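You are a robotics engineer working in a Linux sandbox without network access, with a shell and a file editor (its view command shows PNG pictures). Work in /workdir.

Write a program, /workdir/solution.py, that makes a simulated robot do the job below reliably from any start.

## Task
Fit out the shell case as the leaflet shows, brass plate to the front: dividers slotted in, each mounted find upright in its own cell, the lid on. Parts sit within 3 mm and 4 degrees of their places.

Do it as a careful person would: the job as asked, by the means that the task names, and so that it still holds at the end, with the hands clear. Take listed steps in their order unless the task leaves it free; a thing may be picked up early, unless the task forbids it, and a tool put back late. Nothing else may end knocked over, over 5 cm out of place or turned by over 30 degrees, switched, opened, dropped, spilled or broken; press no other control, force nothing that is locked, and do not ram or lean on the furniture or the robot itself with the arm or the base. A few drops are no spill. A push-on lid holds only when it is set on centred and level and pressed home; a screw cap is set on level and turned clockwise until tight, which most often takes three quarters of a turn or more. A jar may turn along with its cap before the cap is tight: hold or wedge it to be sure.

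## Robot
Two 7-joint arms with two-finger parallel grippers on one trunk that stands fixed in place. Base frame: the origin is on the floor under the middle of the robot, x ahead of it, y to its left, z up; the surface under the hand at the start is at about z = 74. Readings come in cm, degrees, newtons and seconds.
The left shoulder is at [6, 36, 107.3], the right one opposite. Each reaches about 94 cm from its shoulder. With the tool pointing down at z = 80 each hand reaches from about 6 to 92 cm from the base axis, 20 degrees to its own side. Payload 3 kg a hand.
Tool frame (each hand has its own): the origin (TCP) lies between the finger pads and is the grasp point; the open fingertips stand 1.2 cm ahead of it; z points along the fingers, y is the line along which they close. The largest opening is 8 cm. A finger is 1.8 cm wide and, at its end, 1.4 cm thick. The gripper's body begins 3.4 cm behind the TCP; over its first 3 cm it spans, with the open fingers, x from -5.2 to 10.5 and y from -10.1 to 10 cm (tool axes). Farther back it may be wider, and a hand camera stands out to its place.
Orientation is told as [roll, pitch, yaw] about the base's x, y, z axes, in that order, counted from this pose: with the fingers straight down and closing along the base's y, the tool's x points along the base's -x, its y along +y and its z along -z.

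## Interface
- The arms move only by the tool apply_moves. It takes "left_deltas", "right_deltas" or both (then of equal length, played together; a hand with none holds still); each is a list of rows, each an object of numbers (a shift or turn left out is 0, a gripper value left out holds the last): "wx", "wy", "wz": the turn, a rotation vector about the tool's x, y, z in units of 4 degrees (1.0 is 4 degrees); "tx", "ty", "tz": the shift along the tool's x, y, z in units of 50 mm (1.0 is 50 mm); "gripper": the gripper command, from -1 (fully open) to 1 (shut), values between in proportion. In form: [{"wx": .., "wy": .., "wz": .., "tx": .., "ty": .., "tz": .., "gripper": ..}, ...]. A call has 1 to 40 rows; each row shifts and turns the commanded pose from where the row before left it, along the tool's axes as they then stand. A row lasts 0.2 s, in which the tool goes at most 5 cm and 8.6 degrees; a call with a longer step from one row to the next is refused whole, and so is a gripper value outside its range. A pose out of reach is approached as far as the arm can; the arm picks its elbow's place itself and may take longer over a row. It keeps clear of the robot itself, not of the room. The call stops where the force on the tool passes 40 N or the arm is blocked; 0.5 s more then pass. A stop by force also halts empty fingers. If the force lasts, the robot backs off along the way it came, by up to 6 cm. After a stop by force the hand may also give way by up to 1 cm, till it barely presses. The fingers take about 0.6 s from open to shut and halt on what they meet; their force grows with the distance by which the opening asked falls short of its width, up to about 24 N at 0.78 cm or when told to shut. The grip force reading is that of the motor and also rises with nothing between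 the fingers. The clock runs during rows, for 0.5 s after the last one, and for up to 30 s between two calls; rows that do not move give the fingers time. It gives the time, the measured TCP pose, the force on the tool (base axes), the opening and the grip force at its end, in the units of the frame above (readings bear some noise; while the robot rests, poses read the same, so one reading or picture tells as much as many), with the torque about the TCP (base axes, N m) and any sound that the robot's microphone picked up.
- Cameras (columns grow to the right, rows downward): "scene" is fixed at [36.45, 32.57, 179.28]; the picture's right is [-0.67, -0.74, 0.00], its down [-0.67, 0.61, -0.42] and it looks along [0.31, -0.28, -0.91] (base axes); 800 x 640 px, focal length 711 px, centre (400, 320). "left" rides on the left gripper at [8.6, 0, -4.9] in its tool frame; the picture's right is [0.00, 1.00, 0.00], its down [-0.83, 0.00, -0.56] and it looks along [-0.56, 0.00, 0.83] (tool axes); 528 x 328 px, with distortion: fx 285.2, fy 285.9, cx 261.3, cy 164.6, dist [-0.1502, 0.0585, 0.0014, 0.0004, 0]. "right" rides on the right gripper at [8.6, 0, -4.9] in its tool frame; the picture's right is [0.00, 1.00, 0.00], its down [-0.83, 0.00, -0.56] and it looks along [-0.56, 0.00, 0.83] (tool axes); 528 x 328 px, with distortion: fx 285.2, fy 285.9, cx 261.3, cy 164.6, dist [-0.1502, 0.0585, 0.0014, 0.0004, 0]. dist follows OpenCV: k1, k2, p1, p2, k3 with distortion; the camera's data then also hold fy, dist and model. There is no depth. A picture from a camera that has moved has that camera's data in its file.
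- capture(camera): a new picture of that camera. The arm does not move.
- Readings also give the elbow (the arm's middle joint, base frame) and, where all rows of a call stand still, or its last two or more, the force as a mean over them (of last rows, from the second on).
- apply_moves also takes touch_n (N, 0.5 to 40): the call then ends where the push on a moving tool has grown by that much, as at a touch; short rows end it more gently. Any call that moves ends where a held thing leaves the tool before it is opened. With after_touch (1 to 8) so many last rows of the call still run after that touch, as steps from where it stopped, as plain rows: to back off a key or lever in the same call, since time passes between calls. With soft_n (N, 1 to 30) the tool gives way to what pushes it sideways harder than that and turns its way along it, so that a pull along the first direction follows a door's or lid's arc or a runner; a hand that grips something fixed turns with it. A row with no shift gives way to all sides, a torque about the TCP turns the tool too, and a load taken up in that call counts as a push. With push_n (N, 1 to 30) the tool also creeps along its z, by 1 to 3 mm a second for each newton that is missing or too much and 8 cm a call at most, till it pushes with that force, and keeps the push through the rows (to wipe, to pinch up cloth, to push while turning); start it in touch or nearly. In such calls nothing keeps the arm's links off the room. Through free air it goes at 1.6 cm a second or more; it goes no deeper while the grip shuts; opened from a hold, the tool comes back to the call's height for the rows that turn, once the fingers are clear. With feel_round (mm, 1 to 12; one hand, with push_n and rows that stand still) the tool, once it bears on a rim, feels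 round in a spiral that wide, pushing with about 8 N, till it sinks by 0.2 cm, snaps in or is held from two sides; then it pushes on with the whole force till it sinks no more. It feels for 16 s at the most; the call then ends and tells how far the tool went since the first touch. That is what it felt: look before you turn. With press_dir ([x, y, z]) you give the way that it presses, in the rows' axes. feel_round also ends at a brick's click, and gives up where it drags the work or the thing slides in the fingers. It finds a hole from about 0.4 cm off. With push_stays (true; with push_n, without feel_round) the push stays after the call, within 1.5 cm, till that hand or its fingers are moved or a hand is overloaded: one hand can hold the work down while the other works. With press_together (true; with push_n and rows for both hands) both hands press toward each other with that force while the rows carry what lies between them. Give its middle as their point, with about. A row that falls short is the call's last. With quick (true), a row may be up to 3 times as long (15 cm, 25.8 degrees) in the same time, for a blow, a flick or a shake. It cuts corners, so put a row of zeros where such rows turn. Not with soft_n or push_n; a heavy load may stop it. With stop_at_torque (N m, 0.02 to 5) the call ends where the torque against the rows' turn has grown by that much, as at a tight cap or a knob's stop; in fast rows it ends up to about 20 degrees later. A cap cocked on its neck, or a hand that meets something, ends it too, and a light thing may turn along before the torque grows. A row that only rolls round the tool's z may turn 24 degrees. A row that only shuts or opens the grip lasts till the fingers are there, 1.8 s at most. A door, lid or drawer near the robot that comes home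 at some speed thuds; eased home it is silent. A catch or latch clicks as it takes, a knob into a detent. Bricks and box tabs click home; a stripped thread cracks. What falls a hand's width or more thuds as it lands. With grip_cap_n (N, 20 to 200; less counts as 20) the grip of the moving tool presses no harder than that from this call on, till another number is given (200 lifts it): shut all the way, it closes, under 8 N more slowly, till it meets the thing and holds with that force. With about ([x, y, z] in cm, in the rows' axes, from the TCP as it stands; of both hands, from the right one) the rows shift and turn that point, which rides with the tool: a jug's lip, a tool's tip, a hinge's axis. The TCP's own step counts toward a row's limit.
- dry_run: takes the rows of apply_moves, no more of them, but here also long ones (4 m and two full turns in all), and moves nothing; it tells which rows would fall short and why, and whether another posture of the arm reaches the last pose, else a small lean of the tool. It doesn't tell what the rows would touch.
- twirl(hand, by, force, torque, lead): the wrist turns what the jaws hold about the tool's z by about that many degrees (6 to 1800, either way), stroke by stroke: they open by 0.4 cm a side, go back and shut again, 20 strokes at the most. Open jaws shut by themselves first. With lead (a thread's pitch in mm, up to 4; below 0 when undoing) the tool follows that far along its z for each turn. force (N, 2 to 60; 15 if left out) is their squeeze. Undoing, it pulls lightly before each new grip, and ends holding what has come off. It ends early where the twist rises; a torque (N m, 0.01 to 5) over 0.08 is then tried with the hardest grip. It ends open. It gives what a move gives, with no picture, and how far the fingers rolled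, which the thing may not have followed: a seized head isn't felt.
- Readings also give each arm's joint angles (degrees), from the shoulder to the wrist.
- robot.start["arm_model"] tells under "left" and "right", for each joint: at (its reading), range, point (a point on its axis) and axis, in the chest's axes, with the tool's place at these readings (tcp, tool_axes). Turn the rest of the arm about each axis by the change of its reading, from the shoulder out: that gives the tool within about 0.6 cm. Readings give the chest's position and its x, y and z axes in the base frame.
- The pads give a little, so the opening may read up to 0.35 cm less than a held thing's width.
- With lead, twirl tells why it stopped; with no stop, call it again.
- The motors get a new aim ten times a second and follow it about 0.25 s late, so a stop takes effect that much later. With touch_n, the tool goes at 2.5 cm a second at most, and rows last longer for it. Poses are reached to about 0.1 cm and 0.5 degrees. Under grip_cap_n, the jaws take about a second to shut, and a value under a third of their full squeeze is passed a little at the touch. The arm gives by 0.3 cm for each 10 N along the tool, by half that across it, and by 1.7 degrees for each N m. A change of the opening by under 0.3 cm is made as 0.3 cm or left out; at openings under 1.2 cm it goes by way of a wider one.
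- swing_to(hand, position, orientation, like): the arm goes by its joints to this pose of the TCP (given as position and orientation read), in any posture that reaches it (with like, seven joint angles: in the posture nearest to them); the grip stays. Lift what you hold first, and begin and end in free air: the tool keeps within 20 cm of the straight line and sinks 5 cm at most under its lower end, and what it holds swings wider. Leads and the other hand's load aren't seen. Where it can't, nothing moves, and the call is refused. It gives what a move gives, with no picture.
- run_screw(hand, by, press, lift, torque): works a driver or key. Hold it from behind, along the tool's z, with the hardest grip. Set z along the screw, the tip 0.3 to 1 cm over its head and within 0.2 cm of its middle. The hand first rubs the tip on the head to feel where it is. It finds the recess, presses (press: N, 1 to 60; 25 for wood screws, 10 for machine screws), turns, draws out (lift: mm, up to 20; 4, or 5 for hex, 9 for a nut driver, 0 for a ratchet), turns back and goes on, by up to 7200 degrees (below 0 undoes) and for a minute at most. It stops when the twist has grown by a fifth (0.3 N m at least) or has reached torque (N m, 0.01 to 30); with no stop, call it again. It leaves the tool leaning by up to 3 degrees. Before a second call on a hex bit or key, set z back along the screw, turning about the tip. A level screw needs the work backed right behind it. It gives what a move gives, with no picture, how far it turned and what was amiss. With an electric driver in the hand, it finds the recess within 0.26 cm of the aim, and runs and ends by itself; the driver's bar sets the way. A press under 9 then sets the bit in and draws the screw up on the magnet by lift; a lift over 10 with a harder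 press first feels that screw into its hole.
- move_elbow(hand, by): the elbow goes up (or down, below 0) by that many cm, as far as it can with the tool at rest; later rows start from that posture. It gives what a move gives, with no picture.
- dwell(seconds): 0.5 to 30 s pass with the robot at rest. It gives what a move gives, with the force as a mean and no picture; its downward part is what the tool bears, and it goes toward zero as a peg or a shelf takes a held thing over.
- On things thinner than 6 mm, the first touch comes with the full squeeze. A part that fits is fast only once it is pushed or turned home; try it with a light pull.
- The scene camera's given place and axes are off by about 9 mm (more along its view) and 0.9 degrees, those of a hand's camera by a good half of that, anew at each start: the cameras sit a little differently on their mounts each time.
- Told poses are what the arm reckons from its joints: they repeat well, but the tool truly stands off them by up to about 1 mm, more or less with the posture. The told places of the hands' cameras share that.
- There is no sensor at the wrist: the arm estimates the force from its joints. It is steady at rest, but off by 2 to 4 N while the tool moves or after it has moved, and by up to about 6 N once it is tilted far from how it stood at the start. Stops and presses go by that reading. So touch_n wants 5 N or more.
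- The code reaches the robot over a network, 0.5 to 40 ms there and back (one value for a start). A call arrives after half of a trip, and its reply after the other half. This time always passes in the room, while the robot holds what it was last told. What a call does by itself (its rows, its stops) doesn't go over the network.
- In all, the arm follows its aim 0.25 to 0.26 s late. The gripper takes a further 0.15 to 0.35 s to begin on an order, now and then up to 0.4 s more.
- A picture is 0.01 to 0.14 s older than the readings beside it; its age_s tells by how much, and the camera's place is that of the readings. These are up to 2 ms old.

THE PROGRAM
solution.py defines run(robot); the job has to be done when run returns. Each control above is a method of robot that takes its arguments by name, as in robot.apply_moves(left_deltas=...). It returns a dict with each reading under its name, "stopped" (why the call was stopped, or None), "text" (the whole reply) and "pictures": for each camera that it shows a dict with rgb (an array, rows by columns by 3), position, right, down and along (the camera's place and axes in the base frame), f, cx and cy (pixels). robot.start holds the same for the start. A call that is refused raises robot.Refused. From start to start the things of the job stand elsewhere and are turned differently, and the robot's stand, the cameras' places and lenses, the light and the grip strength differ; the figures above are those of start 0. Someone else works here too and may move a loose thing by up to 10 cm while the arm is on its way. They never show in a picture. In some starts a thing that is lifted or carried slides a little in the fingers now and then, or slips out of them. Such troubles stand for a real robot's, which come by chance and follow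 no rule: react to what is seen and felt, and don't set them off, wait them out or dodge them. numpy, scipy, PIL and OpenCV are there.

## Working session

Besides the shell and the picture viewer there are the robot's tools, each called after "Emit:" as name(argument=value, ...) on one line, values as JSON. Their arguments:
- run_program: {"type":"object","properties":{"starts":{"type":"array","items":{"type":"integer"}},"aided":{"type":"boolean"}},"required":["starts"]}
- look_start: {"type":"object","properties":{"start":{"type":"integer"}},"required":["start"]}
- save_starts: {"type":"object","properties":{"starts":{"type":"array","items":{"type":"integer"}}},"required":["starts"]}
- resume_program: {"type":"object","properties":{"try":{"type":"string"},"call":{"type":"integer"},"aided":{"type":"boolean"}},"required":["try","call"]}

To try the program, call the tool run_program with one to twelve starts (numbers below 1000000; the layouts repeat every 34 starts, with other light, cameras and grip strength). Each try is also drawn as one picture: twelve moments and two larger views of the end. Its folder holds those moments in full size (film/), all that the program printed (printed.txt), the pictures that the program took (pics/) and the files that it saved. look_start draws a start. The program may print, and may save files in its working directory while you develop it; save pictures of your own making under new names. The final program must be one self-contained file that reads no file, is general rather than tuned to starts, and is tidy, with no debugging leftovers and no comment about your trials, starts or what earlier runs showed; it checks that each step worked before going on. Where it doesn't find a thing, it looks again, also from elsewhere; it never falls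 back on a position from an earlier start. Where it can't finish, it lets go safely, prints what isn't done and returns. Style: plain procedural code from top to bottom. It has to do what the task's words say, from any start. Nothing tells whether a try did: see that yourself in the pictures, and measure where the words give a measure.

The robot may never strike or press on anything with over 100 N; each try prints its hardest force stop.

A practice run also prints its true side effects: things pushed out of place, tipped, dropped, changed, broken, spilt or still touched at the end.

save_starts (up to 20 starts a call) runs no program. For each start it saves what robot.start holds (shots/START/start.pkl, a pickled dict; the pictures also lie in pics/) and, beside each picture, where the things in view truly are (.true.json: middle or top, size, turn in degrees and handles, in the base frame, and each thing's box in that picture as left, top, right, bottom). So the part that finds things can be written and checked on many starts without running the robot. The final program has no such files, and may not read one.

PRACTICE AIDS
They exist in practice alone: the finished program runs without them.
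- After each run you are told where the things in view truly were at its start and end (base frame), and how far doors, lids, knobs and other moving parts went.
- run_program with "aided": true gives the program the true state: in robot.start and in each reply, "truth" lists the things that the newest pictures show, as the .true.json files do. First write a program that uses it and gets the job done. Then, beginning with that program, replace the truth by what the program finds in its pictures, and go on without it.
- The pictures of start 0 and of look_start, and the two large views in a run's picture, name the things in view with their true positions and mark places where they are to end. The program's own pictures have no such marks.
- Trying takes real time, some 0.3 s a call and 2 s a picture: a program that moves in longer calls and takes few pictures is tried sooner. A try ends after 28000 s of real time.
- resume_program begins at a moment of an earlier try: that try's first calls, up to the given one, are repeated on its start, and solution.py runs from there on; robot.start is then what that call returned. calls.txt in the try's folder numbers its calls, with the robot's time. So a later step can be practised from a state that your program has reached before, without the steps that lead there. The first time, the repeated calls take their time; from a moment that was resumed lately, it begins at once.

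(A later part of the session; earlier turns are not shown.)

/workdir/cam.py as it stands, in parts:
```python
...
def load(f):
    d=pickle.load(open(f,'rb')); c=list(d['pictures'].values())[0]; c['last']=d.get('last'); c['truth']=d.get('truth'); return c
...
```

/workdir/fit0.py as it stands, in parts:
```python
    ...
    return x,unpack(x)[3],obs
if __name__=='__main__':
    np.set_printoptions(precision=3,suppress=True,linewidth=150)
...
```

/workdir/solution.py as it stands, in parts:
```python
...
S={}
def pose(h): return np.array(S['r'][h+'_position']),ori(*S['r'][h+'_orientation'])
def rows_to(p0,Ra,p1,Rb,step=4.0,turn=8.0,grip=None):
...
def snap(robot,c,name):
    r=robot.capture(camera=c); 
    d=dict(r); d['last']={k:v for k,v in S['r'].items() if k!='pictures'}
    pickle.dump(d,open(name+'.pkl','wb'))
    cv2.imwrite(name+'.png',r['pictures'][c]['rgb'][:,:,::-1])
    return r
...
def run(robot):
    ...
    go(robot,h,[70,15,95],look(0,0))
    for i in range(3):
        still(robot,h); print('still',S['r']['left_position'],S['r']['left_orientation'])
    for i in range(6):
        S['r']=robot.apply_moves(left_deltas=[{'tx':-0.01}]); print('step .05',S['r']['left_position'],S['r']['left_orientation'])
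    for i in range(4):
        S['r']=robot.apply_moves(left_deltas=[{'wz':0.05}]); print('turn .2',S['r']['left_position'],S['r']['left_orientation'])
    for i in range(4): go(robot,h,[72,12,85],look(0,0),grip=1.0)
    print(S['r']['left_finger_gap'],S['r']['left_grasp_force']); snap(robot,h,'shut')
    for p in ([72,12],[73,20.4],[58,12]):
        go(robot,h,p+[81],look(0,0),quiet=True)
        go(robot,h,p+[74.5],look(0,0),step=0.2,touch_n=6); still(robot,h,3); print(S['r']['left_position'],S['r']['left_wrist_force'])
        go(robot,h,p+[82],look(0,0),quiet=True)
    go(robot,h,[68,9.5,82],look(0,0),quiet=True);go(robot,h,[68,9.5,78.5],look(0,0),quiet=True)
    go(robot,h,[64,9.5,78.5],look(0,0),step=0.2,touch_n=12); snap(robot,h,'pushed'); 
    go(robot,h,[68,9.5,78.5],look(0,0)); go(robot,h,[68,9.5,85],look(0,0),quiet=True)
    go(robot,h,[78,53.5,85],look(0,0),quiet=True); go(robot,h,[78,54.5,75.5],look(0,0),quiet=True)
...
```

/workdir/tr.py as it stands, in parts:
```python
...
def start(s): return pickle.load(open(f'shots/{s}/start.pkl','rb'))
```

View /workdir/v/a.png

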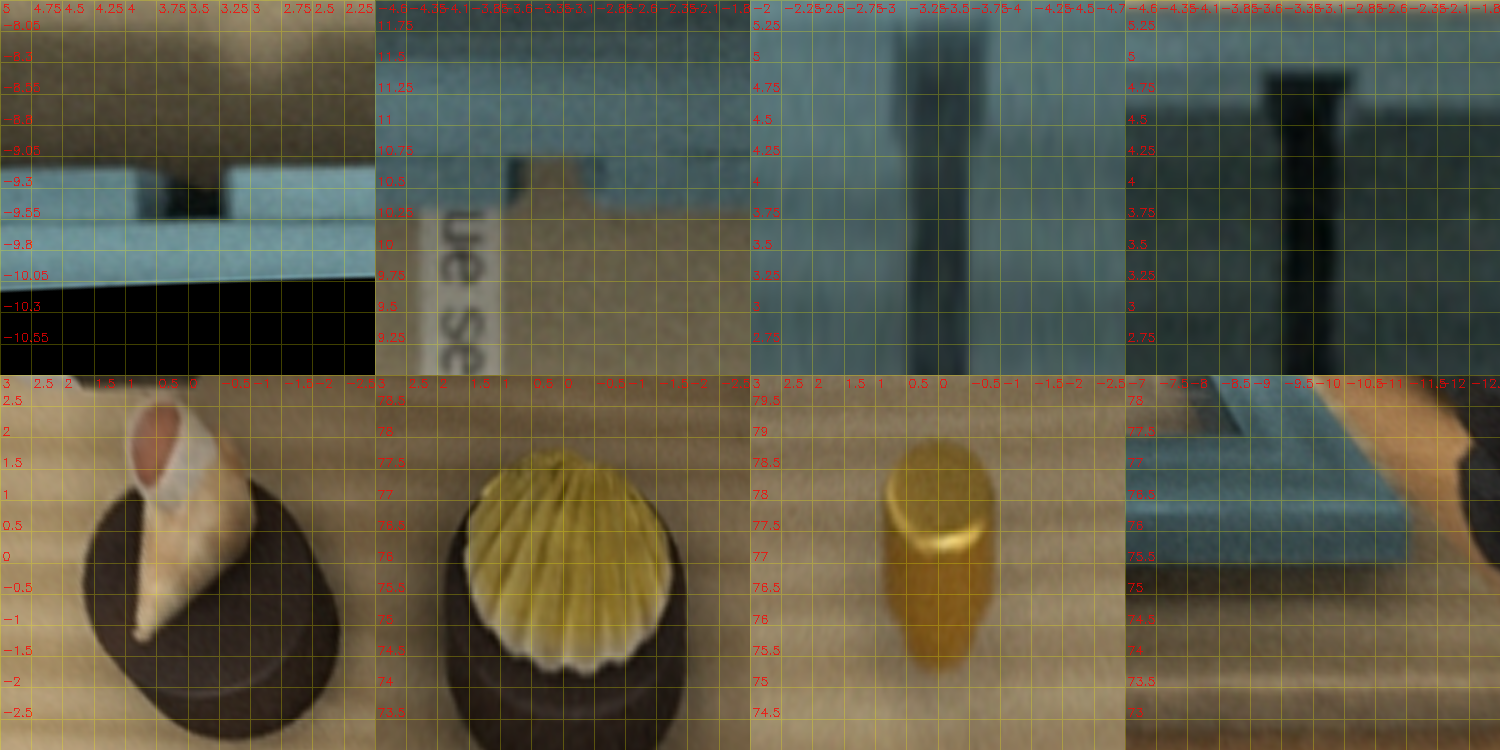

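```bash
mkdir -p /workdir/src; cd /workdir/src; cat > a_head.py <<'E'
"""Fits out the shell case: long dividers, short dividers, nine mounted finds, lid.

Lengths are in cm and angles in degrees. A pose is a 4 x 4 matrix in the base frame. A part's
origin is the middle of its underside; the case's x axis points away from its brass plate.
"""
import cv2
import numpy as np
from scipy import ndimage
from scipy.spatial.transform import Rotation

# The robot.
SHOULDER = {"left": np.array([6.0, 36.0, 107.3]), "right": np.array([6.0, -36.0, 107.3])}
SIDE = {"left": 1, "right": -1}
OTHER = {"left": "right", "right": "left"}
ARM_LENGTH = 71.9
WRIST_BACK, WRIST_ASIDE = 20.7, 8.8
WRIST_MIDDLE, WRIST_SWING = 45.0, 147.0
FINGERTIP = 1.2
MAX_GAP = 8.0
CAMERA_PLACE = np.array([8.6, 0.0, -4.9])
CAMERA_AXIS = np.array([-0.562, 0.0, 0.827])
TOOL_DOWN = np.diag([-1.0, 1.0, -1.0])
UP = np.array([0.0, 0.0, 1.0])

# The parts.
TABLE = 74.0
BOARD_HALF, BOARD_THICK = (17.0, 13.0), 0.8
CASE_HALF, CASE_INSIDE, CASE_HEIGHT, CASE_FLOOR = (10.3, 11.5), (9.1, 10.3), 4.6, 1.2
CELL_PITCH = (6.2, 7.0)
LABEL_AHEAD, LABEL_HALF = 2.3, (0.44, 2.9)
DIVIDER_LENGTH = {"long": 21.3, "short": 18.9}
DIVIDER_THICK, DIVIDER_HEIGHT = 0.4, 2.6
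MOUNT_RADIUS, MOUNT_HEIGHT = 1.9, 1.2

# What the program knows at the moment; run() fills it.
world = {}


class Trouble(Exception):
    """A step cannot be finished."""


E
cat > b_geom.py <<'E'
# ---------------------------------------------------------------- geometry

def turned(vector):
    return Rotation.from_rotvec(vector, degrees=True).as_matrix()


def turn_vector(matrix):
    return Rotation.from_matrix(matrix[:3, :3]).as_rotvec(degrees=True)


def pose_of(position=(0, 0, 0), turn=np.eye(3)):
    pose = np.eye(4)
    pose[:3, :3], pose[:3, 3] = turn, position
    return pose


def flat_pose(position, yaw=0.0):
    return pose_of(position, turned(UP * yaw))


def shifted(pose, shift):
    return pose_of(shift) @ pose


def at_height(pose, z):
    return shifted(pose, UP * (z - pose[2, 3]))


def nudged(pose, change):
    """The pose turned by change[:3] and shifted by change[3:] in its own axes."""
    return pose @ pose_of(change[3:], turned(change[:3]))


def inverse(pose):
    return np.linalg.inv(pose)


def carried(pose, points):
    return np.asarray(points, float) @ pose[:3, :3].T + pose[:3, 3]


def unit(vectors):
    return vectors / np.maximum(np.linalg.norm(vectors, axis=-1, keepdims=True), 1e-9)


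def wrapped(angle, period=360.0):
    return (angle + period / 2) % period - period / 2


def heading(vector):
    return np.degrees(np.arctan2(vector[1], vector[0]))


def tilt_and_yaw(turn):
    """Splits a turn into a yaw followed by a tilt about a level axis."""
    axis = turn[:3, 2]
    tilt = unit(np.cross(UP, axis)) * np.degrees(np.arccos(np.clip(axis[2], -1, 1)))
    return tilt, heading(turned(-tilt) @ turn[:3, 0])


def tilt_of(pose):
    return np.degrees(np.arccos(np.clip(pose[2, 2], -1, 1)))


def yaw_of(pose):
    return tilt_and_yaw(pose)[1]


def apart(first, second):
    """Distance and angle between two poses."""
    step = inverse(first) @ second
    return np.linalg.norm(step[:3, 3]), np.linalg.norm(turn_vector(step))


def tool_pose(position, yaw=0.0, lean=0.0):
    """Fingers down; a positive lean about their closing line lifts the camera's side."""
    return pose_of(position, turned(UP * yaw) @ turned([0, lean, 0]) @ TOOL_DOWN)


E
cat > c_motion.py <<'E'
# ---------------------------------------------------------------- moving the arms

def reading(hand, name):
    return world["reply"][f"{hand}_{name}"]


def tool_now(hand):
    turn = Rotation.from_euler("xyz", reading(hand, "orientation"), degrees=True).as_matrix()
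    return pose_of(reading(hand, "position"), turn @ TOOL_DOWN)


def bearing(hand, position):
    return heading(np.asarray(position) - SHOULDER[hand])


def tool_angles(hand, pose):
    """Tilt and yaw of the tool, the yaw counted the way that the wrist can turn."""
    tilt, yaw = tilt_and_yaw(pose[:3, :3] @ TOOL_DOWN)
    middle = bearing(hand, pose[:3, 3]) - SIDE[hand] * WRIST_MIDDLE
    return tilt, middle + wrapped(yaw - middle)


def spare_reach(hand, pose):
    """How much arm is left at this pose; negative where the arm or the wrist falls short."""
    middle = bearing(hand, pose[:3, 3]) - SIDE[hand] * WRIST_MIDDLE
    if abs(tool_angles(hand, pose)[1] - middle) > WRIST_SWING:
        return -99.0
    axis = pose[:3, 2]
    flange = pose[:3, 3] - WRIST_BACK * axis - SHOULDER[hand]
    along = flange @ axis
    across = np.linalg.norm(flange - along * axis) - WRIST_ASIDE
    return ARM_LENGTH - np.hypot(along, across)


def way_between(hand, start, end, step, turn):
    """Evenly spaced poses from start (left out) to end."""
    (tilt0, yaw0), (tilt1, yaw1) = tool_angles(hand, start), tool_angles(hand, end)
    shift = end[:3, 3] - start[:3, 3]
    angle = np.hypot(np.linalg.norm(tilt1 - tilt0), yaw1 - yaw0)
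    count = int(np.ceil(max(np.linalg.norm(shift) / step, angle / turn, 1)))
    return [pose_of(start[:3, 3] + part * shift,
                    turned(tilt0 + part * (tilt1 - tilt0))
                    @ turned(UP * (yaw0 + part * (yaw1 - yaw0))) @ TOOL_DOWN)
            for part in np.arange(1, count + 1) / count]


def send(hand, rows, **options):
    world["reply"] = world["robot"].apply_moves(**{f"{hand}_deltas": rows}, **options)
    return world["reply"]["stopped"]


def move(hand, *goals, step=4.0, turn=7.0, rest=1, **options):
    """Takes the tool through the goals in straight lines; tells whether it got to the last."""
    way = [world["aim"][hand]]
    for goal in goals:
        way += way_between(hand, way[-1], goal, step, turn)
    way += [way[-1]] * rest
    for first in range(0, len(way) - 1, 40):
        part = way[first:first + 41]
        steps = [inverse(a) @ b for a, b in zip(part, part[1:])]
        rows = [dict(zip(("wx", "wy", "wz", "tx", "ty", "tz"),
                         np.r_[turn_vector(s) / 4, s[:3, 3] / 5].round(6).tolist())) for s in steps]
        stopped = send(hand, rows, **options)
        distance, angle = apart(part[-1], tool_now(hand))
        if stopped or distance > 0.6 or angle > 2.5:
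            world["aim"][hand] = tool_now(hand)
            return False
        world["aim"][hand] = part[-1]
    return True


def settle(hand, goal, within=0.05, tries=4):
    """Corrects what the joints leave over at a goal."""
    for _ in range(tries):
        now = tool_now(hand)
        distance, angle = apart(now, goal)
        if distance < within and angle < 6 * within:
            return
        error = inverse(now) @ goal
        move(hand, nudged(world["aim"][hand], 0.6 * np.r_[turn_vector(error), error[:3, 3]]))


def set_gap(hand, gap, **options):
    send(hand, [{"gripper": float(1 - 2 * gap / MAX_GAP)}] * 3, **options)
    return reading(hand, "finger_gap")


E
cat > d_vision.py <<'E'
# ---------------------------------------------------------------- cameras

def view_of(picture, camera, tool=None, gap=MAX_GAP):
    axes = np.array([picture["right"], picture["down"], picture["along"]], float).T
    told = pose_of(picture["position"], Rotation.from_matrix(axes).as_matrix())
    return {"camera": camera, "told": told, "pose": nudged(told, world["mount"][camera]),
            "image": picture["rgb"].astype(np.float32) * world["gains"][camera],
            "focal": np.array([picture["f"], picture.get("fy", picture["f"])], float),
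            "centre": np.array([picture["cx"], picture["cy"]], float),
            "dist": np.array(picture.get("dist", np.zeros(5)), float), "tool": tool, "gap": gap}


def look(camera):
    picture = world["robot"].capture(camera=camera)["pictures"][camera]
    if camera == "scene":
        return view_of(picture, camera)
    return view_of(picture, camera, tool_now(camera), reading(camera, "finger_gap"))


def project(view, points, camera_pose=None):
    """Pixels of points; those behind or far beside the camera land outside the picture."""
    local = carried(inverse(view["pose"] if camera_pose is None else camera_pose), points)
    depth = np.maximum(local[..., 2], 0.01)
    x, y = np.clip(local[..., 0] / depth, -1.5, 1.5), np.clip(local[..., 1] / depth, -1.5, 1.5)
    k1, k2, p1, p2, k3 = view["dist"]
    r2 = x * x + y * y
    radial = 1 + r2 * (k1 + r2 * (k2 + r2 * k3))
    bent = np.stack([x * radial + 2 * p1 * x * y + p2 * (r2 + 2 * x * x),
                     y * radial + p1 * (r2 + 2 * y * y) + 2 * p2 * x * y], -1)
    return bent * view["focal"] + view["centre"]


def sample(image, pixels):
    """The image's values at an array of pixels, rows by columns by 2."""
    return cv2.remap(image, pixels.astype(np.float32), None, cv2.INTER_LINEAR, borderMode=cv2.BORDER_REPLICATE)


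def open_pixels(view):
    """Mask of the pixels that the hand's own fingers do not cover."""
    if "open" not in view:
        mask = np.ones(view["image"].shape[:2], np.uint8)
        if view["tool"] is not None:
            for side in (-1, 1):
                for low, high in (((-0.1, 1.55, 1.35), (-0.1, 1.55, -0.7)), ((-0.1, 1.55, -0.6), (0.6, 2.8, -3.0))):
                    corners = [(x, side * (view["gap"] / 2 + y), z)
                               for x in (-1.1, 1.1) for inner, outer, z in (low, high) for y in (inner, outer)]
                    pixels = project(view, carried(view["tool"], corners))
                    cv2.fillConvexPoly(mask, cv2.convexHull(pixels.astype(np.int32)), 0)
        mask[:3], mask[-3:], mask[:, :3], mask[:, -3:] = 0, 0, 0, 0
        view["open"] = cv2.erode(mask, np.ones((5, 5), np.uint8)).astype(np.float32)
    return view["open"]


def in_sight(view, pixels):
    return sample(open_pixels(view), pixels.reshape(-1, 1, 2) if pixels.ndim == 2 else pixels).reshape(pixels.shape[:-1]) > 0.9


def plane_points(pose, half, grain):
    """A grid on the pose's xy plane: rows follow its y, columns its x."""
    xs, ys = (np.arange(-round(h / grain), round(h / grain) + 1) * grain for h in half)
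    x, y = np.meshgrid(xs, ys)
    return carried(pose, np.stack([x, y, 0 * x], -1))


def top_view(view, points):
    """The colours at a grid of points, and which of them are in sight."""
    pixels = project(view, points)
    return sample(view["image"], pixels), in_sight(view, pixels)


def looking_at(target, distance, yaw=0.0, lean=0.0):
    """The tool pose whose camera has the target in the middle of its picture."""
    pose = tool_pose(target, yaw, lean)
    return pose @ pose_of(-CAMERA_PLACE - distance * CAMERA_AXIS)


# ---------------------------------------------------------------- fitting outlines

def edge(points, along, outward, colour):
    """Outline samples: point, direction, outward direction, and RGB weights that rise outward."""
    points = np.atleast_2d(points)
    return np.hstack([points] + [np.broadcast_to(v, points.shape) for v in (along, outward, colour)])


def straight_edge(middle, along, half, outward, colour, spacing=0.4):
    steps = np.linspace(-half, half, max(2, int(2 * half / spacing) + 1))
    return edge(np.asarray(middle, float) + np.outer(steps, along), along, outward, colour)


def find_edges(view, pose, outline, width):
    """Seeks each outline sample in the picture, across its edge and within width pixels."""
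    edges = outline(carried(inverse(pose), view["pose"][:3, 3]))
    points = edges[:, :3]
    pixels, ahead, outside = (project(view, carried(pose, points + 0.02 * v)) for v in (0, edges[:, 3:6], edges[:, 6:9]))
    along = unit(ahead - pixels)
    normals = along[:, ::-1] * (-1, 1)
    normals *= np.where(((outside - pixels) * normals).sum(1) < 0, -1, 1)[:, None]
    keep = in_sight(view, pixels)
    edges, pixels, along, normals = edges[keep], pixels[keep], along[keep], normals[keep]
    if not keep.any():
        return {"points": points[:0], "pixels": pixels, "normals": normals, "found": keep[:0]}
    steps = np.arange(-width - 2, width + 2.01, 0.25)
    line = pixels[:, None] + steps[:, None] * normals[:, None]
    colours = sum(sample(view["image"], line + k * along[:, None]) for k in (-1.5, -0.5, 0.5, 1.5)) / 4
    slope = 4 * ndimage.gaussian_filter1d(colours, 3, axis=1, order=1)
    weights = edges[:, None, 9:]
    rise = np.where(weights.any(2), (slope * weights).sum(2), np.linalg.norm(slope, axis=2) / 1.7)
    rise *= in_sight(view, line)
    peak = (rise[:, 8:-8] >= rise[:, 7:-9]) & (rise[:, 8:-8] > rise[:, 9:-7])
    best = (rise[:, 8:-8] * peak * (1 - 0.5 * (steps[8:-8] / width) ** 2)).argmax(1) + 8
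    rows = np.arange(len(best))
    before, top, after = (rise[rows, best + k] for k in (-1, 0, 1))
    offset = steps[best] + 0.125 * np.clip((before - after) / np.minimum(before - 2 * top + after, -1e-6), -2, 2)
    return {"points": edges[:, :3], "pixels": pixels + offset[:, None] * normals, "normals": normals,
            "found": (top > 2.5) & peak[rows, best - 8]}


def fit_outline(views, pose, outline, spread, widths=(12, 6, 3, 2), mount_spread=None):
    """Moves a part's pose till its outline lies on the pictures' edges.

    spread tells how far each of the six freedoms may be off. With mount_spread the camera's
    place on its hand is fitted too. Gives the pose, the share of the outline in sight that was
    matched, and how uncertain each freedom remains.
    """
    camera = views[0]["camera"]
    spread = np.r_[spread, np.zeros(6) if mount_spread is None else mount_spread]
    free = np.flatnonzero(spread)
    values = np.zeros(12)

    def misses(values):
        moved = nudged(pose, values[:6])
        return np.concatenate([
            ((project(view, carried(moved, seen["points"]), nudged(view["told"], mount + values[6:]))
              - seen["pixels"]) * seen["normals"]).sum(1) for view, seen in zip(views, sought)])

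    mount = world["mount"][camera]
    for width in widths:
        for view in views:
            view["pose"] = nudged(view["told"], mount + values[6:])
        sought = [find_edges(view, nudged(pose, values[:6]), outline, width) for view in views]
        found = np.concatenate([seen["found"] for seen in sought])
        if found.sum() < 8:
            return pose, 0.0, spread[:6]
        miss = misses(values)
        slopes = np.stack([(misses(values + 0.01 * np.eye(12)[k]) - miss) / 0.01 for k in free], 1)
        change = np.zeros(len(free))
        for scale in np.geomspace(width, max(0.5, width / 6), 8):
            weight = found / (1 + ((miss + slopes @ change) / scale) ** 2) ** 2
            normal = slopes.T @ (weight[:, None] * slopes) + np.diag(spread[free] ** -2)
            change = -np.linalg.solve(normal, slopes.T @ (weight * miss) + values[free] / spread[free] ** 2)
        values[free] += change
    world["mount"][camera] = mount + values[6:]
    doubt = np.zeros(12)
    doubt[free] = np.sqrt(np.diag(np.linalg.inv(normal)))
    return nudged(pose, values[:6]), np.mean(found & (np.abs(misses(values)) < 1.2)), doubt[:6]


# ---------------------------------------------------------------- the case

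WARMER = (1.0, 0.0, -1.0)
LESS_BLUE = (0.0, 0.0, -1.0)
ANY_CHANGE = (0.0, 0.0, 0.0)


def walls():
    """For each wall of an upright box: its axis, its outward direction and its direction."""
    return [(k, side * np.eye(3)[k], np.eye(3)[1 - k]) for k in (0, 1) for side in (-1, 1)]


def case_outline(eye, labels=False):
    """The borders of the case's teal walls as seen from the eye, and of the floor's labels."""
    outer, inner = [], []
    for k, outward, along in walls():
        height = CASE_HEIGHT if eye @ outward < CASE_HALF[k] else 0.0
        outer.append(straight_edge(outward * CASE_HALF[k] + UP * height, along, CASE_HALF[1 - k] - 0.4, outward, WARMER))
        base = outward * (CASE_INSIDE[k] + 0.04) + UP * CASE_FLOOR
        if eye @ outward > CASE_INSIDE[k]:
            base = outward * CASE_INSIDE[k] + UP * CASE_HEIGHT
        for cell in (-1, 0, 1):
            pitch = CELL_PITCH[1 - k]
            inner.append(straight_edge(base + along * cell * pitch, along, pitch / 2 - 0.7, -outward, WARMER))
            for row in (-1, 0, 1) if labels else ():
                middle = (row * CELL_PITCH[0] + LABEL_AHEAD, cell * CELL_PITCH[1], CASE_FLOOR)
                inner.append(straight_edge(middle + outward * LABEL_HALF[k], along, LABEL_HALF[1 - k] - 0.25,
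                                           outward, LESS_BLUE, 0.7))
    inner = np.vstack(inner)
    at_rim = inner[:, :3] + (eye - inner[:, :3]) * ((CASE_HEIGHT - inner[:, 2]) / (eye[2] - inner[:, 2]))[:, None]
    shown = (inner[:, 2] == CASE_HEIGHT) | (np.abs(at_rim[:, :2]) < np.array(CASE_INSIDE) - 0.15).all(1)
    return np.vstack(outer + [inner[shown]])


def empty_case_outline(eye):
    return case_outline(eye, labels=True)


ON_TABLE = (0, 0, 3, 2, 2, 0)


def reachable_look(hand, target, distance, yaw, lean):
    """A pose that looks at the target, leaned and drawn back as far as the arm's reach asks."""
    pose = looking_at(target, distance, yaw, lean)
    back = unit((SHOULDER[hand] - pose[:3, 3]) * (1, 1, 0))
    for _ in range(40):
        if spare_reach(hand, pose) > 1.5:
            break
        pose = shifted(pose, 0.7 * back)
    return pose


def calibrate(hand):
    """Finds how the hand's camera truly sits, from several views of the empty case."""
    middle = world["case"][:3, 3] + 2 * UP
    turn = -SIDE[hand] * 90
    views = []
    for shift, distance, yaw, lean in (((-3, 0, 0), 25, 0, 12), ((1, 0, 0), 21, 0, -18), ((-5, 0, 0), 16, turn / 3, 0),
                                       ((0, -turn / 30, 0), 25, turn, 10), ((0, 0, 0), 21, turn * 1.4, -15)):
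        move(hand, reachable_look(hand, middle + shift, distance, yaw, lean), rest=3)
        views.append(look(hand))
    case, _, _ = fit_outline(views[:1], world["case"], case_outline, ON_TABLE, (30, 20, 12, 6))
    mount_spread = (0.6, 0.6, 0.6, 0.5, 0.5, 0.5)
    case, _, _ = fit_outline(views, case, case_outline, ON_TABLE, (14, 8, 4), mount_spread)
    case, share, _ = fit_outline(views, case, empty_case_outline, (0, 0, 3, 2, 2, 0.01), (2, 1.5), mount_spread)
    world["case"] = case
    return share


E
cat > dbg.py <<'E'


# ---- development shim
import pickle as _pk
_n = [0]
_look = look
def look(camera):
    r = world["robot"].capture(camera=camera)
    picture = r["pictures"][camera]
    v = view_of(picture, camera) if camera == "scene" else view_of(picture, camera, tool_now(camera), reading(camera, "finger_gap"))
    _n[0] += 1
    v["n"] = _n[0]
    world["truth"] = r.get("truth")
    keep = {k: x for k, x in world.items() if k not in ("robot", "reply")}
    _pk.dump(dict(picture=picture, camera=camera, tool=v["tool"], gap=v["gap"], world=keep, time=world["reply"]["time"]), open("v%03d.pkl" % _n[0], "wb"))
    return v
np.set_printoptions(precision=2, suppress=True, linewidth=160)
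def ps(T):
    t, y = tilt_and_yaw(T)
    return "[%.2f %.2f %.2f | y %.2f t %.2f %.2f]" % (*T[:3, 3], y, t[0], t[1])
def st(h, tag=""):
    print(tag, h, "t=%.0f" % world["reply"]["time"], ps(tool_now(h) @ pose_of((0, 0, 0), TOOL_DOWN)), "F", reading(h, "wrist_force"), "gap", reading(h, "finger_gap"), reading(h, "grasp_force"), (world["reply"]["stopped"] or "")[:60], [v for k, v in world["reply"].items() if "sound" in k or "heard" in k] or "")
def truths(name, src=None):
    return [t for t in (src or world.get("truth") or []) if name in t["name"]]
def pt(name):
    for t in truths(name): print("    T", t["name"], t["centre"], t["yaw"], t["tilt"])
def begin(robot):
    world.update(robot=robot, reply=robot.start, mount={c: np.zeros(6) for c in ("left", "right", "scene")}, gains={c: np.ones(3, np.float32) for c in ("left", "right", "scene")})
    world["aim"] = {h: tool_now(h) for h in SIDE}
E
cd ..; cat > e3.py <<'E'
def park(h): move(h, at_height(world["aim"][h], max(92,world["aim"][h][2,3])), tool_pose([42, SIDE[h]*40, 100]))
def see_case(h, yaw=0):
    move(h, at_height(world["aim"][h], max(84,world["aim"][h][2,3])), reachable_look(h, world["case"][:3,3]+[-1,0,2], 24, yaw, 12), rest=3)
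    v = look(h); c, s, d = fit_outline([v], world["case"], case_outline, ON_TABLE, (20,12,6,3,2)); world["case"] = c; print("case", v["n"], ps(c), round(s,2), d); return v
def insert(h, goal, hold, end, L):
    # goal: seated divider pose, hold: tool in divider frame, end: +1/-1 the end that goes in first
    def P(z, tilt, along):
        piv = pose_of([0, end*L/2, 0])
        return goal @ pose_of([0, end*along, z]) @ piv @ pose_of((0,0,0), turned([-end*tilt,0,0])) @ inverse(piv) @ hold
    move(h, P(4.2, 2, -0.15), step=2.5); settle(h, P(4.2,2,-0.15)); st(h,"above"); v=look(h)
    print(move(h, P(2.8, 2, -0.15), step=0.2, touch_n=6)); st(h,"end in")
    print(move(h, P(2.8, 2, 0.12), step=0.05)); st(h,"pushed")
    print(move(h, P(2.7, 0, 0.15), step=0.1, turn=0.3, touch_n=6)); st(h,"level"); look(h); pt("divider")
    print(move(h, P(-0.1, 0, 0.10), step=0.15, touch_n=7)); st(h,"down"); print("   goal", ps(P(0,0,0)))
    if tool_now(h)[2,3] > P(0,0,0)[2,3]+0.3:
        z = tool_now(h)[2,3]-P(0,0,0)[2,3]
        for a in (0.0,0.2,-0.1,0.3,-0.2):
            move(h, P(z-0.2,0,a), step=0.03); st(h,"wiggle")
        print(move(h, P(-0.1, 0, 0.0), step=0.15, touch_n=7)); st(h,"down")
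    set_gap(h, 1.6); st(h,"open")
    see_case(h); pt("divider"); pt("case")
def run(robot):
    begin(robot); T = robot.start["truth"]
    world["case"] = flat_pose([73.3, 9.0, 74], 1)
    for h in SIDE: park(h)
    for h in ("right","left"):
        print(h, calibrate(h), world["mount"][h], ps(world["case"]))
        if h=="right": park(h)
    h="left"; see_case(h)
    for t, x in zip(sorted(truths("long div", T), key=lambda t:t["centre"][0]), (3.1,-3.1)):
        D = flat_pose(t["centre"][:2]+[74.8], t["yaw"]+90)
        hold = tool_pose([0, 3.2 if x>0 else 0, 2.8], -90)
        G = D @ hold
        for lean in np.arange(0,20,1.0):
            G = D @ pose_of(hold[:3,3]) @ pose_of((0,0,0), turned([0,-lean,0])@hold[:3,:3])
            if spare_reach(h, at_height(G,81))>0.6: break
        print("lean", lean, spare_reach(h,G))
        set_gap(h,2.4); move(h, at_height(G,88), at_height(G,81), rest=3); look(h); move(h, G, step=1); settle(h,G); st(h,"at"); look(h)
        set_gap(h,0); st(h,"shut"); look(h); pt("long"); pt("board")
        move(h, at_height(world["aim"][h],79), step=0.3); st(h,"lift"); look(h); pt("long"); pt("board")
        move(h, at_height(world["aim"][h],82.3), step=1)
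        goal = world["case"] @ flat_pose([x,0,1.2])
        print("reach", spare_reach(h, goal@hold))
        move(h, at_height(goal@hold,82.8), step=2.5)
        insert(h, goal, hold, 1, 21.3)
    park(h); h="right"; see_case(h)
    for t, y in zip(sorted(truths("short div", T), key=lambda t:t["centre"][0]), (3.5,-3.5)):
        D = flat_pose(t["centre"][:2]+[74.8], t["yaw"]+90)
        hold = tool_pose([0, -5.0 if y>0 else -1.7, 2.8], 90)
        for lean in np.arange(0,20,1.0):
            G = D @ pose_of(hold[:3,3]) @ pose_of((0,0,0), turned([0,-lean,0])@hold[:3,:3])
            if spare_reach(h, at_height(G,81))>0.6: break
        print("lean", lean, spare_reach(h,G))
        set_gap(h,2.4); move(h, at_height(G,88), at_height(G,81), rest=3); look(h); move(h, G, step=1); settle(h,G); st(h,"at"); look(h)
        set_gap(h,0); st(h,"shut"); look(h); pt("short"); pt("board")
        move(h, at_height(world["aim"][h],79), step=0.3); st(h,"lift"); look(h); pt("short"); pt("board")
        move(h, at_height(world["aim"][h],82.3), step=1)
        goal = world["case"] @ flat_pose([0,y,1.2],-90)
        print("reach", spare_reach(h, goal@hold))
        move(h, at_height(goal@hold,82.8), step=2.5)
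        insert(h, goal, hold, -1, 18.9)
    park(h)
E
cat src/[a-d]_*.py src/dbg.py e3.py > solution.py
```

```text
(no output)
```

Emit:
run_program(starts=[0], aided=true)

```text
start 0: the program ran to its end; ended at 218 s after 142 calls; force stops 0; side effects: none; picture: runs/006_start0/film.png
truly, at the start (base frame, cm): long divider middle [81.1, 39.0, 76.1], turned -84.0 degrees; short divider middle [82.6, -18.5, 76.1], turned -90.0 degrees; long divider middle [85.9, 39.5, 76.1], turned -84.0 degrees; short divider middle [87.4, -18.5, 76.1], turned -90.0 degrees; mounted pink scallop middle [68.3, -26.3, 75.8], turned -90.0 degrees; mounted green sea glass middle [55.1, -14.5, 75.4], turned -27.0 degrees; mounted white sand dollar middle [77.3, -16.6, 75.7], turned 2.0 degrees; mounted brown cockle middle [56.9, -30.8, 75.9], turned 47.0 degrees; mounted orange starfish middle [76.7, -10.0, 75.8], turned -107.0 degrees; mounted purple scallop middle [60.4, -21.1, 75.8], turned -44.0 degrees; mounted blue sea glass middle [75.2, -24.9, 75.6], turned -112.0 degrees; mounted beige whelk middle [68.3, -10.7, 76.1], turned -44.0 degrees; mounted yellow cockle middle [68.3, -18.5, 75.9], turned -113.0 degrees; glazed case lid middle [66.2, 37.4, 76.5], turned -84.0 degrees; mounted shell board middle [72.8, -18.5, 74.8], turned -90.0 degrees; shell case middle [73.8, 9.5, 76.3], turned -90.0 degrees
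truly, at the end (base frame, cm): long divider middle [76.8, 9.4, 76.5], turned -89.0 degrees; short divider middle [73.6, 12.8, 76.5], turned -179.0 degrees; long divider middle [70.6, 9.3, 76.5], turned -89.0 degrees; short divider middle [73.7, 5.9, 78.7], turned -179.0 degrees; mounted pink scallop middle [68.6, -26.2, 75.8], turned -90.0 degrees; mounted green sea glass middle [55.2, -14.5, 75.4], turned -26.0 degrees; mounted white sand dollar middle [77.3, -16.5, 75.7], turned 2.0 degrees; mounted brown cockle middle [57.3, -30.8, 75.9], turned 47.0 degrees; mounted orange starfish middle [76.8, -9.9, 75.8], turned -107.0 degrees; mounted purple scallop middle [60.7, -21.1, 75.8], turned -44.0 degrees; mounted blue sea glass middle [75.1, -24.9, 75.6], turned -112.0 degrees; mounted beige whelk middle [68.6, -10.7, 76.1], turned -44.0 degrees; mounted yellow cockle middle [68.6, -18.5, 75.9], turned -113.0 degrees; glazed case lid middle [66.2, 37.4, 76.5], turned -84.0 degrees; case lid board middle [71.4, 38.0, 74.8], turned -84.0 degrees
38423618
at right t=175 [87.40 -20.17 77.59 | y 89.79 t 0.07 -9.70] F [1.4, -1.3, 0.7] gap 2.42 0.1  
shut right t=176 [87.35 -20.20 77.57 | y 89.89 t 0.08 -9.50] F [2.9, -1.6, 1.0] gap 0.33 24.3  
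    T short divider [73.6, 12.9, 76.5] -180.0 0
    T short divider [87.5, -18.5, 76.1] -90.0 7
    T mounted shell board [73.0, -18.5, 74.8] -90.0 0
lift right t=178 [87.35 -20.16 78.90 | y 89.90 t -0.02 -9.80] F [0.9, -2.6, 0.4] gap 0.33 24.6  
    T short divider [73.6, 12.9, 76.5] -180.0 0
    T short divider [87.6, -18.5, 77.5] -90.0 9
    T mounted shell board [73.1, -18.5, 74.8] -90.0 0
reach 2.0772161140364602
above right t=186 [72.00 5.86 82.46 | y 0.80 t -0.07 -2.00] F [2.0, -0.6, 0.6] gap 0.33 23.8  
True
end in right t=188 [71.95 5.80 80.99 | y 0.50 t 0.02 -1.90] F [1.3, 1.2, 3.3] gap 0.33 23.5  
True
pushed right t=190 [71.88 5.76 81.01 | y 0.50 t 0.02 -2.30] F [3.9, 0.8, 1.3] gap 0.33 24.0  
True
level right t=192 [71.87 5.76 80.79 | y 0.40 t -0.10 -0.50] F [3.0, -0.3, 6.2] gap 0.33 24.0  
    T long divider [76.7, 9.5, 76.5] -89.0 0
    T short divider [73.5, 12.9, 76.5] -179.0 0
    T long divider [70.5, 9.3, 76.5] -89.0 0
    T short divider [73.5, 5.8, 79.4] -180.0 3
False
down right t=194 [71.87 5.76 80.28 | y 0.40 t 0.00 -0.30] F [1.2, -0.6, 2.4] gap 0.33 24.2 stopped in row 8 (right hand): the force on the tool changed 
   goal [71.93 5.85 78.01 | y -179.28 t -0.00 0.00]
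wiggle right t=196 [71.88 5.81 80.00 | y 0.90 t -0.01 0.50] F [1.4, -0.7, 2.9] gap 0.33 24.6  
wiggle right t=199 [71.77 5.79 80.07 | y 0.80 t -0.00 0.30] F [4.7, -0.6, 2.3] gap 0.33 24.0  
wiggle right t=202 [71.94 5.87 80.08 | y 0.90 t -0.01 0.40] F [-1.0, -2.4, 1.9] gap 0.33 23.7  
wiggle right t=205 [71.69 5.80 80.13 | y 0.80 t -0.00 0.30] F [5.1, -1.1, 2.6] gap 0.33 23.4  
wiggle right t=209 [71.99 5.85 80.03 | y 1.00 t -0.11 0.50] F [-3.3, -1.9, 2.2] gap 0.33 24.1  
False
down right t=211 [72.00 5.88 79.96 | y 1.00 t -0.01 0.40] F [-0.7, -1.4, 1.6] gap 0.33 23.5 stopped in row 5 (right hand): the force on the tool changed 
open right t=212 [72.06 5.80 79.95 | y 1.00 t -0.01 0.40] F [0.1, -1.1, 2.0] gap 1.63 0.0  
case 40 [73.63 9.30 74.01 | y 1.23 t 0.00 0.00] 0.88 [0.   0.   0.06 0.01 0.01 0.  ]
    T long divider [76.8, 9.4, 76.5] -89.0 0
    T short divider [73.6, 12.8, 76.5] -179.0 0
    T long divider [70.6, 9.3, 76.5] -89.0 0
    T short divider [73.7, 5.9, 78.7] -179.0 5
    T glazed case lid [66.2, 37.4, 76.5] -84.0 0
    T shell case [73.7, 9.4, 76.3] -89.0 0
```

```bash
cd /workdir; grep -v '^True\|^False' runs/006_start0/printed.txt | cut -c1-150 | head -92 | grep -v "lid \["
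```

```text
right 0.9836266884977487 [-0.07 -0.05 -0.06 -0.16  0.23 -0.25] [73.77 9.44 74.00 | y 0.15 t 0.00 0.00]
left 0.985453034081463 [-0.1   0.26  0.21  0.11 -0.12 -0.12] [73.73 9.45 74.01 | y 0.17 t 0.00 0.00]
case 11 [73.72 9.46 74.01 | y 0.12 t 0.00 0.00] 1.0 [0.   0.   0.06 0.01 0.01 0.  ]
lean 0.0 5.070514913745953
at left t=49 [80.78 42.15 77.62 | y -83.80 t -0.02 0.20] F [-0.5, -0.6, 0.5] gap 2.4 0.1  
shut left t=51 [80.78 42.15 77.63 | y -83.80 t 0.08 0.21] F [-0.5, -0.6, 0.5] gap 0.35 24.2  
    T long divider [81.1, 39.0, 76.1] -84.0 0
    T long divider [85.9, 39.5, 76.1] -84.0 0
    T case lid board [71.4, 38.0, 74.8] -84.0 0
lift left t=52 [80.80 42.13 79.01 | y -83.80 t 0.08 0.21] F [-1.5, -1.1, -2.4] gap 0.35 23.6  
    T long divider [81.1, 39.0, 77.5] -84.0 0
    T long divider [85.9, 39.5, 76.1] -84.0 0
    T case lid board [71.4, 38.0, 74.8] -84.0 0
reach 5.582992621577205
above left t=62 [76.82 12.58 82.45 | y -89.90 t -2.10 0.10] F [0.0, -0.1, 0.2] gap 0.35 23.9  
end in left t=64 [76.85 12.57 81.03 | y -89.90 t -2.10 0.10] F [0.0, 0.1, 0.8] gap 0.35 23.7  
pushed left t=66 [76.85 12.82 81.06 | y -89.90 t -2.10 0.10] F [0.2, -0.7, 0.2] gap 0.35 23.7  
level left t=68 [76.86 12.77 80.67 | y -90.00 t -0.10 -0.00] F [0.8, -0.6, 0.5] gap 0.35 23.7  
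    T long divider [76.9, 9.6, 79.1] -90.0 0
    T short divider [82.6, -18.5, 76.1] -90.0 0
    T long divider [85.9, 39.5, 76.1] -84.0 0
    T short divider [87.4, -18.5, 76.1] -90.0 0
down left t=73 [76.88 12.75 78.03 | y -90.00 t -0.10 -0.00] F [-1.1, -0.1, 4.6] gap 0.35 23.9  
   goal [76.81 12.67 78.01 | y 90.12 t -0.00 0.00]
open left t=75 [76.88 12.75 78.03 | y -90.00 t -0.10 -0.00] F [0.3, -0.5, 0.7] gap 1.56 0.0  
case 18 [73.72 9.45 74.01 | y 0.18 t 0.00 0.00] 0.98 [0.   0.   0.06 0.01 0.01 0.  ]
    T long divider [76.9, 9.6, 76.5] -90.0 0
    T short divider [82.6, -18.5, 76.1] -90.0 0
    T long divider [85.9, 39.5, 76.1] -84.0 0
    T short divider [87.4, -18.5, 76.1] -90.0 0
    T shell case [73.8, 9.5, 76.3] -90.0 0
lean 1.0 0.4931390825217079
at left t=89 [85.89 39.51 77.56 | y -84.00 t 0.10 -0.99] F [0.5, -0.5, 0.9] gap 2.35 0.0  
shut left t=90 [85.89 39.51 77.56 | y -84.00 t 0.10 -0.99] F [0.4, -0.6, 0.9] gap 0.33 23.6  
    T long divider [76.9, 9.6, 76.5] -90.0 0
    T long divider [85.9, 39.5, 76.1] -84.0 0
    T case lid board [71.4, 38.0, 74.8] -84.0 0
lift left t=92 [85.91 39.54 78.94 | y -84.00 t 0.10 -0.99] F [0.4, -0.5, -0.3] gap 0.33 24.4  
    T long divider [76.9, 9.6, 76.5] -90.0 0
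    T long divider [85.9, 39.5, 77.5] -84.0 0
    T case lid board [71.4, 38.0, 74.8] -84.0 0
reach 10.237308372709151
above left t=100 [70.64 9.41 82.60 | y -89.80 t -2.10 -0.01] F [-0.1, -1.4, 0.4] gap 0.33 24.0  
end in left t=102 [70.74 9.35 81.04 | y -89.80 t -2.10 -0.01] F [-0.1, -1.7, 0.2] gap 0.33 24.6  
pushed left t=104 [70.74 9.63 81.04 | y -89.70 t -2.10 -0.01] F [-0.2, -1.6, -0.5] gap 0.33 23.8  
level left t=106 [70.73 9.56 80.59 | y -89.80 t -0.00 0.10] F [-0.1, -0.8, 0.5] gap 0.33 24.1  
    T long divider [76.9, 9.6, 76.5] -90.0 0
    T short divider [82.6, -18.5, 76.1] -90.0 0
    T long divider [70.7, 9.5, 79.1] -90.0 0
    T short divider [87.4, -18.5, 76.1] -90.0 0
down left t=111 [70.75 9.52 77.94 | y -89.80 t 0.00 0.00] F [-3.0, 0.5, 5.0] gap 0.33 24.0  
   goal [70.62 9.44 78.01 | y 90.18 t -0.00 0.00]
open left t=113 [70.74 9.52 77.94 | y -89.80 t -0.00 0.10] F [-1.3, -0.1, 1.2] gap 1.63 0.1  
case 25 [73.69 9.46 74.01 | y 0.15 t 0.00 0.00] 0.97 [0.   0.   0.06 0.01 0.01 0.  ]
    T long divider [76.9, 9.6, 76.5] -90.0 0
    T short divider [82.6, -18.5, 76.1] -90.0 0
    T long divider [70.7, 9.5, 76.5] -90.0 0
    T short divider [87.4, -18.5, 76.1] -90.0 0
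    T shell case [73.8, 9.5, 76.3] -90.0 0
case 26 [73.75 9.47 74.01 | y 0.23 t 0.00 0.00] 0.92 [0.   0.   0.06 0.01 0.01 0.  ]
lean 0.0 2.500738148340176
at right t=136 [82.63 -23.54 77.57 | y 90.00 t -0.10 -0.10] F [1.6, -0.6, 0.7] gap 2.38 0.1  
shut right t=137 [82.56 -23.45 77.57 | y 90.00 t -0.10 -0.10] F [1.5, -0.6, 1.2] gap 0.33 23.7  
    T short divider [82.6, -18.5, 76.1] -90.0 1
    T short divider [87.4, -18.5, 76.1] -90.0 0
    T mounted shell board [72.8, -18.5, 74.8] -90.0 0
lift right t=139 [82.55 -23.54 78.91 | y 90.00 t -0.10 -0.10] F [0.9, -0.2, 0.4] gap 0.33 24.2  
    T short divider [82.6, -18.6, 77.4] -90.0 1
    T short divider [87.4, -18.5, 76.1] -90.0 0
    T mounted shell board [72.8, -18.5, 74.8] -90.0 0
reach 0.6070306114023793
above right t=149 [68.72 12.96 82.38 | y 0.50 t 0.12 -1.80] F [0.9, -1.8, 0.9] gap 0.33 23.1  
end in right t=151 [68.80 12.91 80.96 | y 0.30 t 0.21 -1.70] F [0.4, 1.2, 2.6] gap 0.33 24.3  
pushed right t=153 [68.71 12.83 80.98 | y 0.20 t 0.11 -2.00] F [3.8, 1.0, 2.8] gap 0.33 23.8  
level right t=156 [68.70 12.84 80.80 | y 0.20 t 0.00 -0.10] F [5.4, -0.3, 3.2] gap 0.33 24.3  
    T long divider [76.8, 9.5, 76.5] -90.0 0
    T short divider [73.7, 12.9, 79.3] -180.0 1
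    T long divider [70.7, 9.4, 76.5] -90.0 0
    T short divider [87.4, -18.5, 76.1] -90.0 0
down right t=160 [68.66 12.85 77.96 | y 0.20 t -0.00 0.10] F [1.0, -1.2, 4.6] gap 0.33 24.1  
   goal [68.73 12.95 78.01 | y -179.77 t -0.00 0.00]
open right t=161 [68.67 12.84 77.77 | y 0.20 t -0.00 0.10] F [1.0, -0.9, 1.3] gap 1.63 0.1  
case 33 [73.59 9.37 74.01 | y 0.72 t 0.00 0.00] 0.89 [0.   0.   0.06 0.01 0.01 0.  ]
    T long divider [76.7, 9.5, 76.5] -89.0 0
    T short divider [73.6, 12.9, 76.5] -180.0 0
    T long divider [70.6, 9.4, 76.5] -89.0 0
    T short divider [87.4, -18.5, 76.1] -90.0 0
    T shell case [73.7, 9.5, 76.3] -89.0 0
lean 10.0 0.3566130838423618
```

```bash
cd /workdir; cat > dv.py <<'E'
import pickle,glob,sys,cv2,numpy as np
def lib():
    g={}
    for f in sorted(glob.glob('/workdir/src/[a-z]_*.py')): exec(compile(open(f).read(),f,'exec'),g)
    return g
globals().update({k:v for k,v in lib().items() if not k.startswith('__')})
np.set_printoptions(precision=2, suppress=True, linewidth=160)
def rundir(r): return glob.glob('/workdir/runs/%03d_*'%r)[0] if isinstance(r,int) else r
def getv(r,n):
    d=pickle.load(open('%s/v%03d.pkl'%(rundir(r),n),'rb'))
    world.clear(); world.update(d['world'])
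    v=view_of(d['picture'],d['camera'],d['tool'],d['gap']); v['time']=d['time']; return v
def bgr(v): return np.clip(v['image'],0,255).astype(np.uint8)[:,:,::-1].copy()
def ps(T):
    t, y = tilt_and_yaw(T)
    return "[%.2f %.2f %.2f | y %.2f t %.2f %.2f]" % (*T[:3, 3], y, t[0], t[1])
def overlay(v,items,scale=2):
    im=cv2.resize(bgr(v),None,fx=scale,fy=scale,interpolation=cv2.INTER_CUBIC)
    for pose,outline in items:
        s=find_edges(v,pose,outline,2)
        if not len(s['found']): continue
        u=project(v,carried(pose,s['points'])); m=np.abs(((u-s['pixels'])*s['normals']).sum(1))
        for p,ok in zip(u,s['found']&(m<1.2)):
            cv2.circle(im,tuple(np.round(((p+.5)*scale-.5)*8).astype(int).tolist()),10,(0,255,0) if ok else (0,0,255),-1,cv2.LINE_AA,3)
    return im
def tile(ims,cols,out='/workdir/v/a.png',labels=None):
    h=max(i.shape[0] for i in ims); w=max(i.shape[1] for i in ims)
    ims=[cv2.copyMakeBorder(i,0,h-i.shape[0],0,w-i.shape[1],0) for i in ims]
    for i,l in zip(ims,labels or []): cv2.putText(i,str(l),(4,16),0,0.55,(0,255,255),2)
    while len(ims)%cols: ims.append(np.zeros_like(ims[0]))
    cv2.imwrite(out,np.vstack([np.hstack(ims[i:i+cols]) for i in range(0,len(ims),cols)]))
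if __name__=='__main__':
    r=sys.argv[1]; r=int(r) if r.isdigit() else r; sc=float(sys.argv[2]); ns=[int(a) for a in sys.argv[4:]]
    tile([cv2.resize(bgr(getv(r,n)),None,fx=sc,fy=sc,interpolation=cv2.INTER_CUBIC if sc>1 else cv2.INTER_AREA) for n in ns],int(sys.argv[3]),labels=ns)
E
python3 dv.py 6 1.1 3 12 13 16 17 31 32 38 39 40
```

```text
(no output)
```

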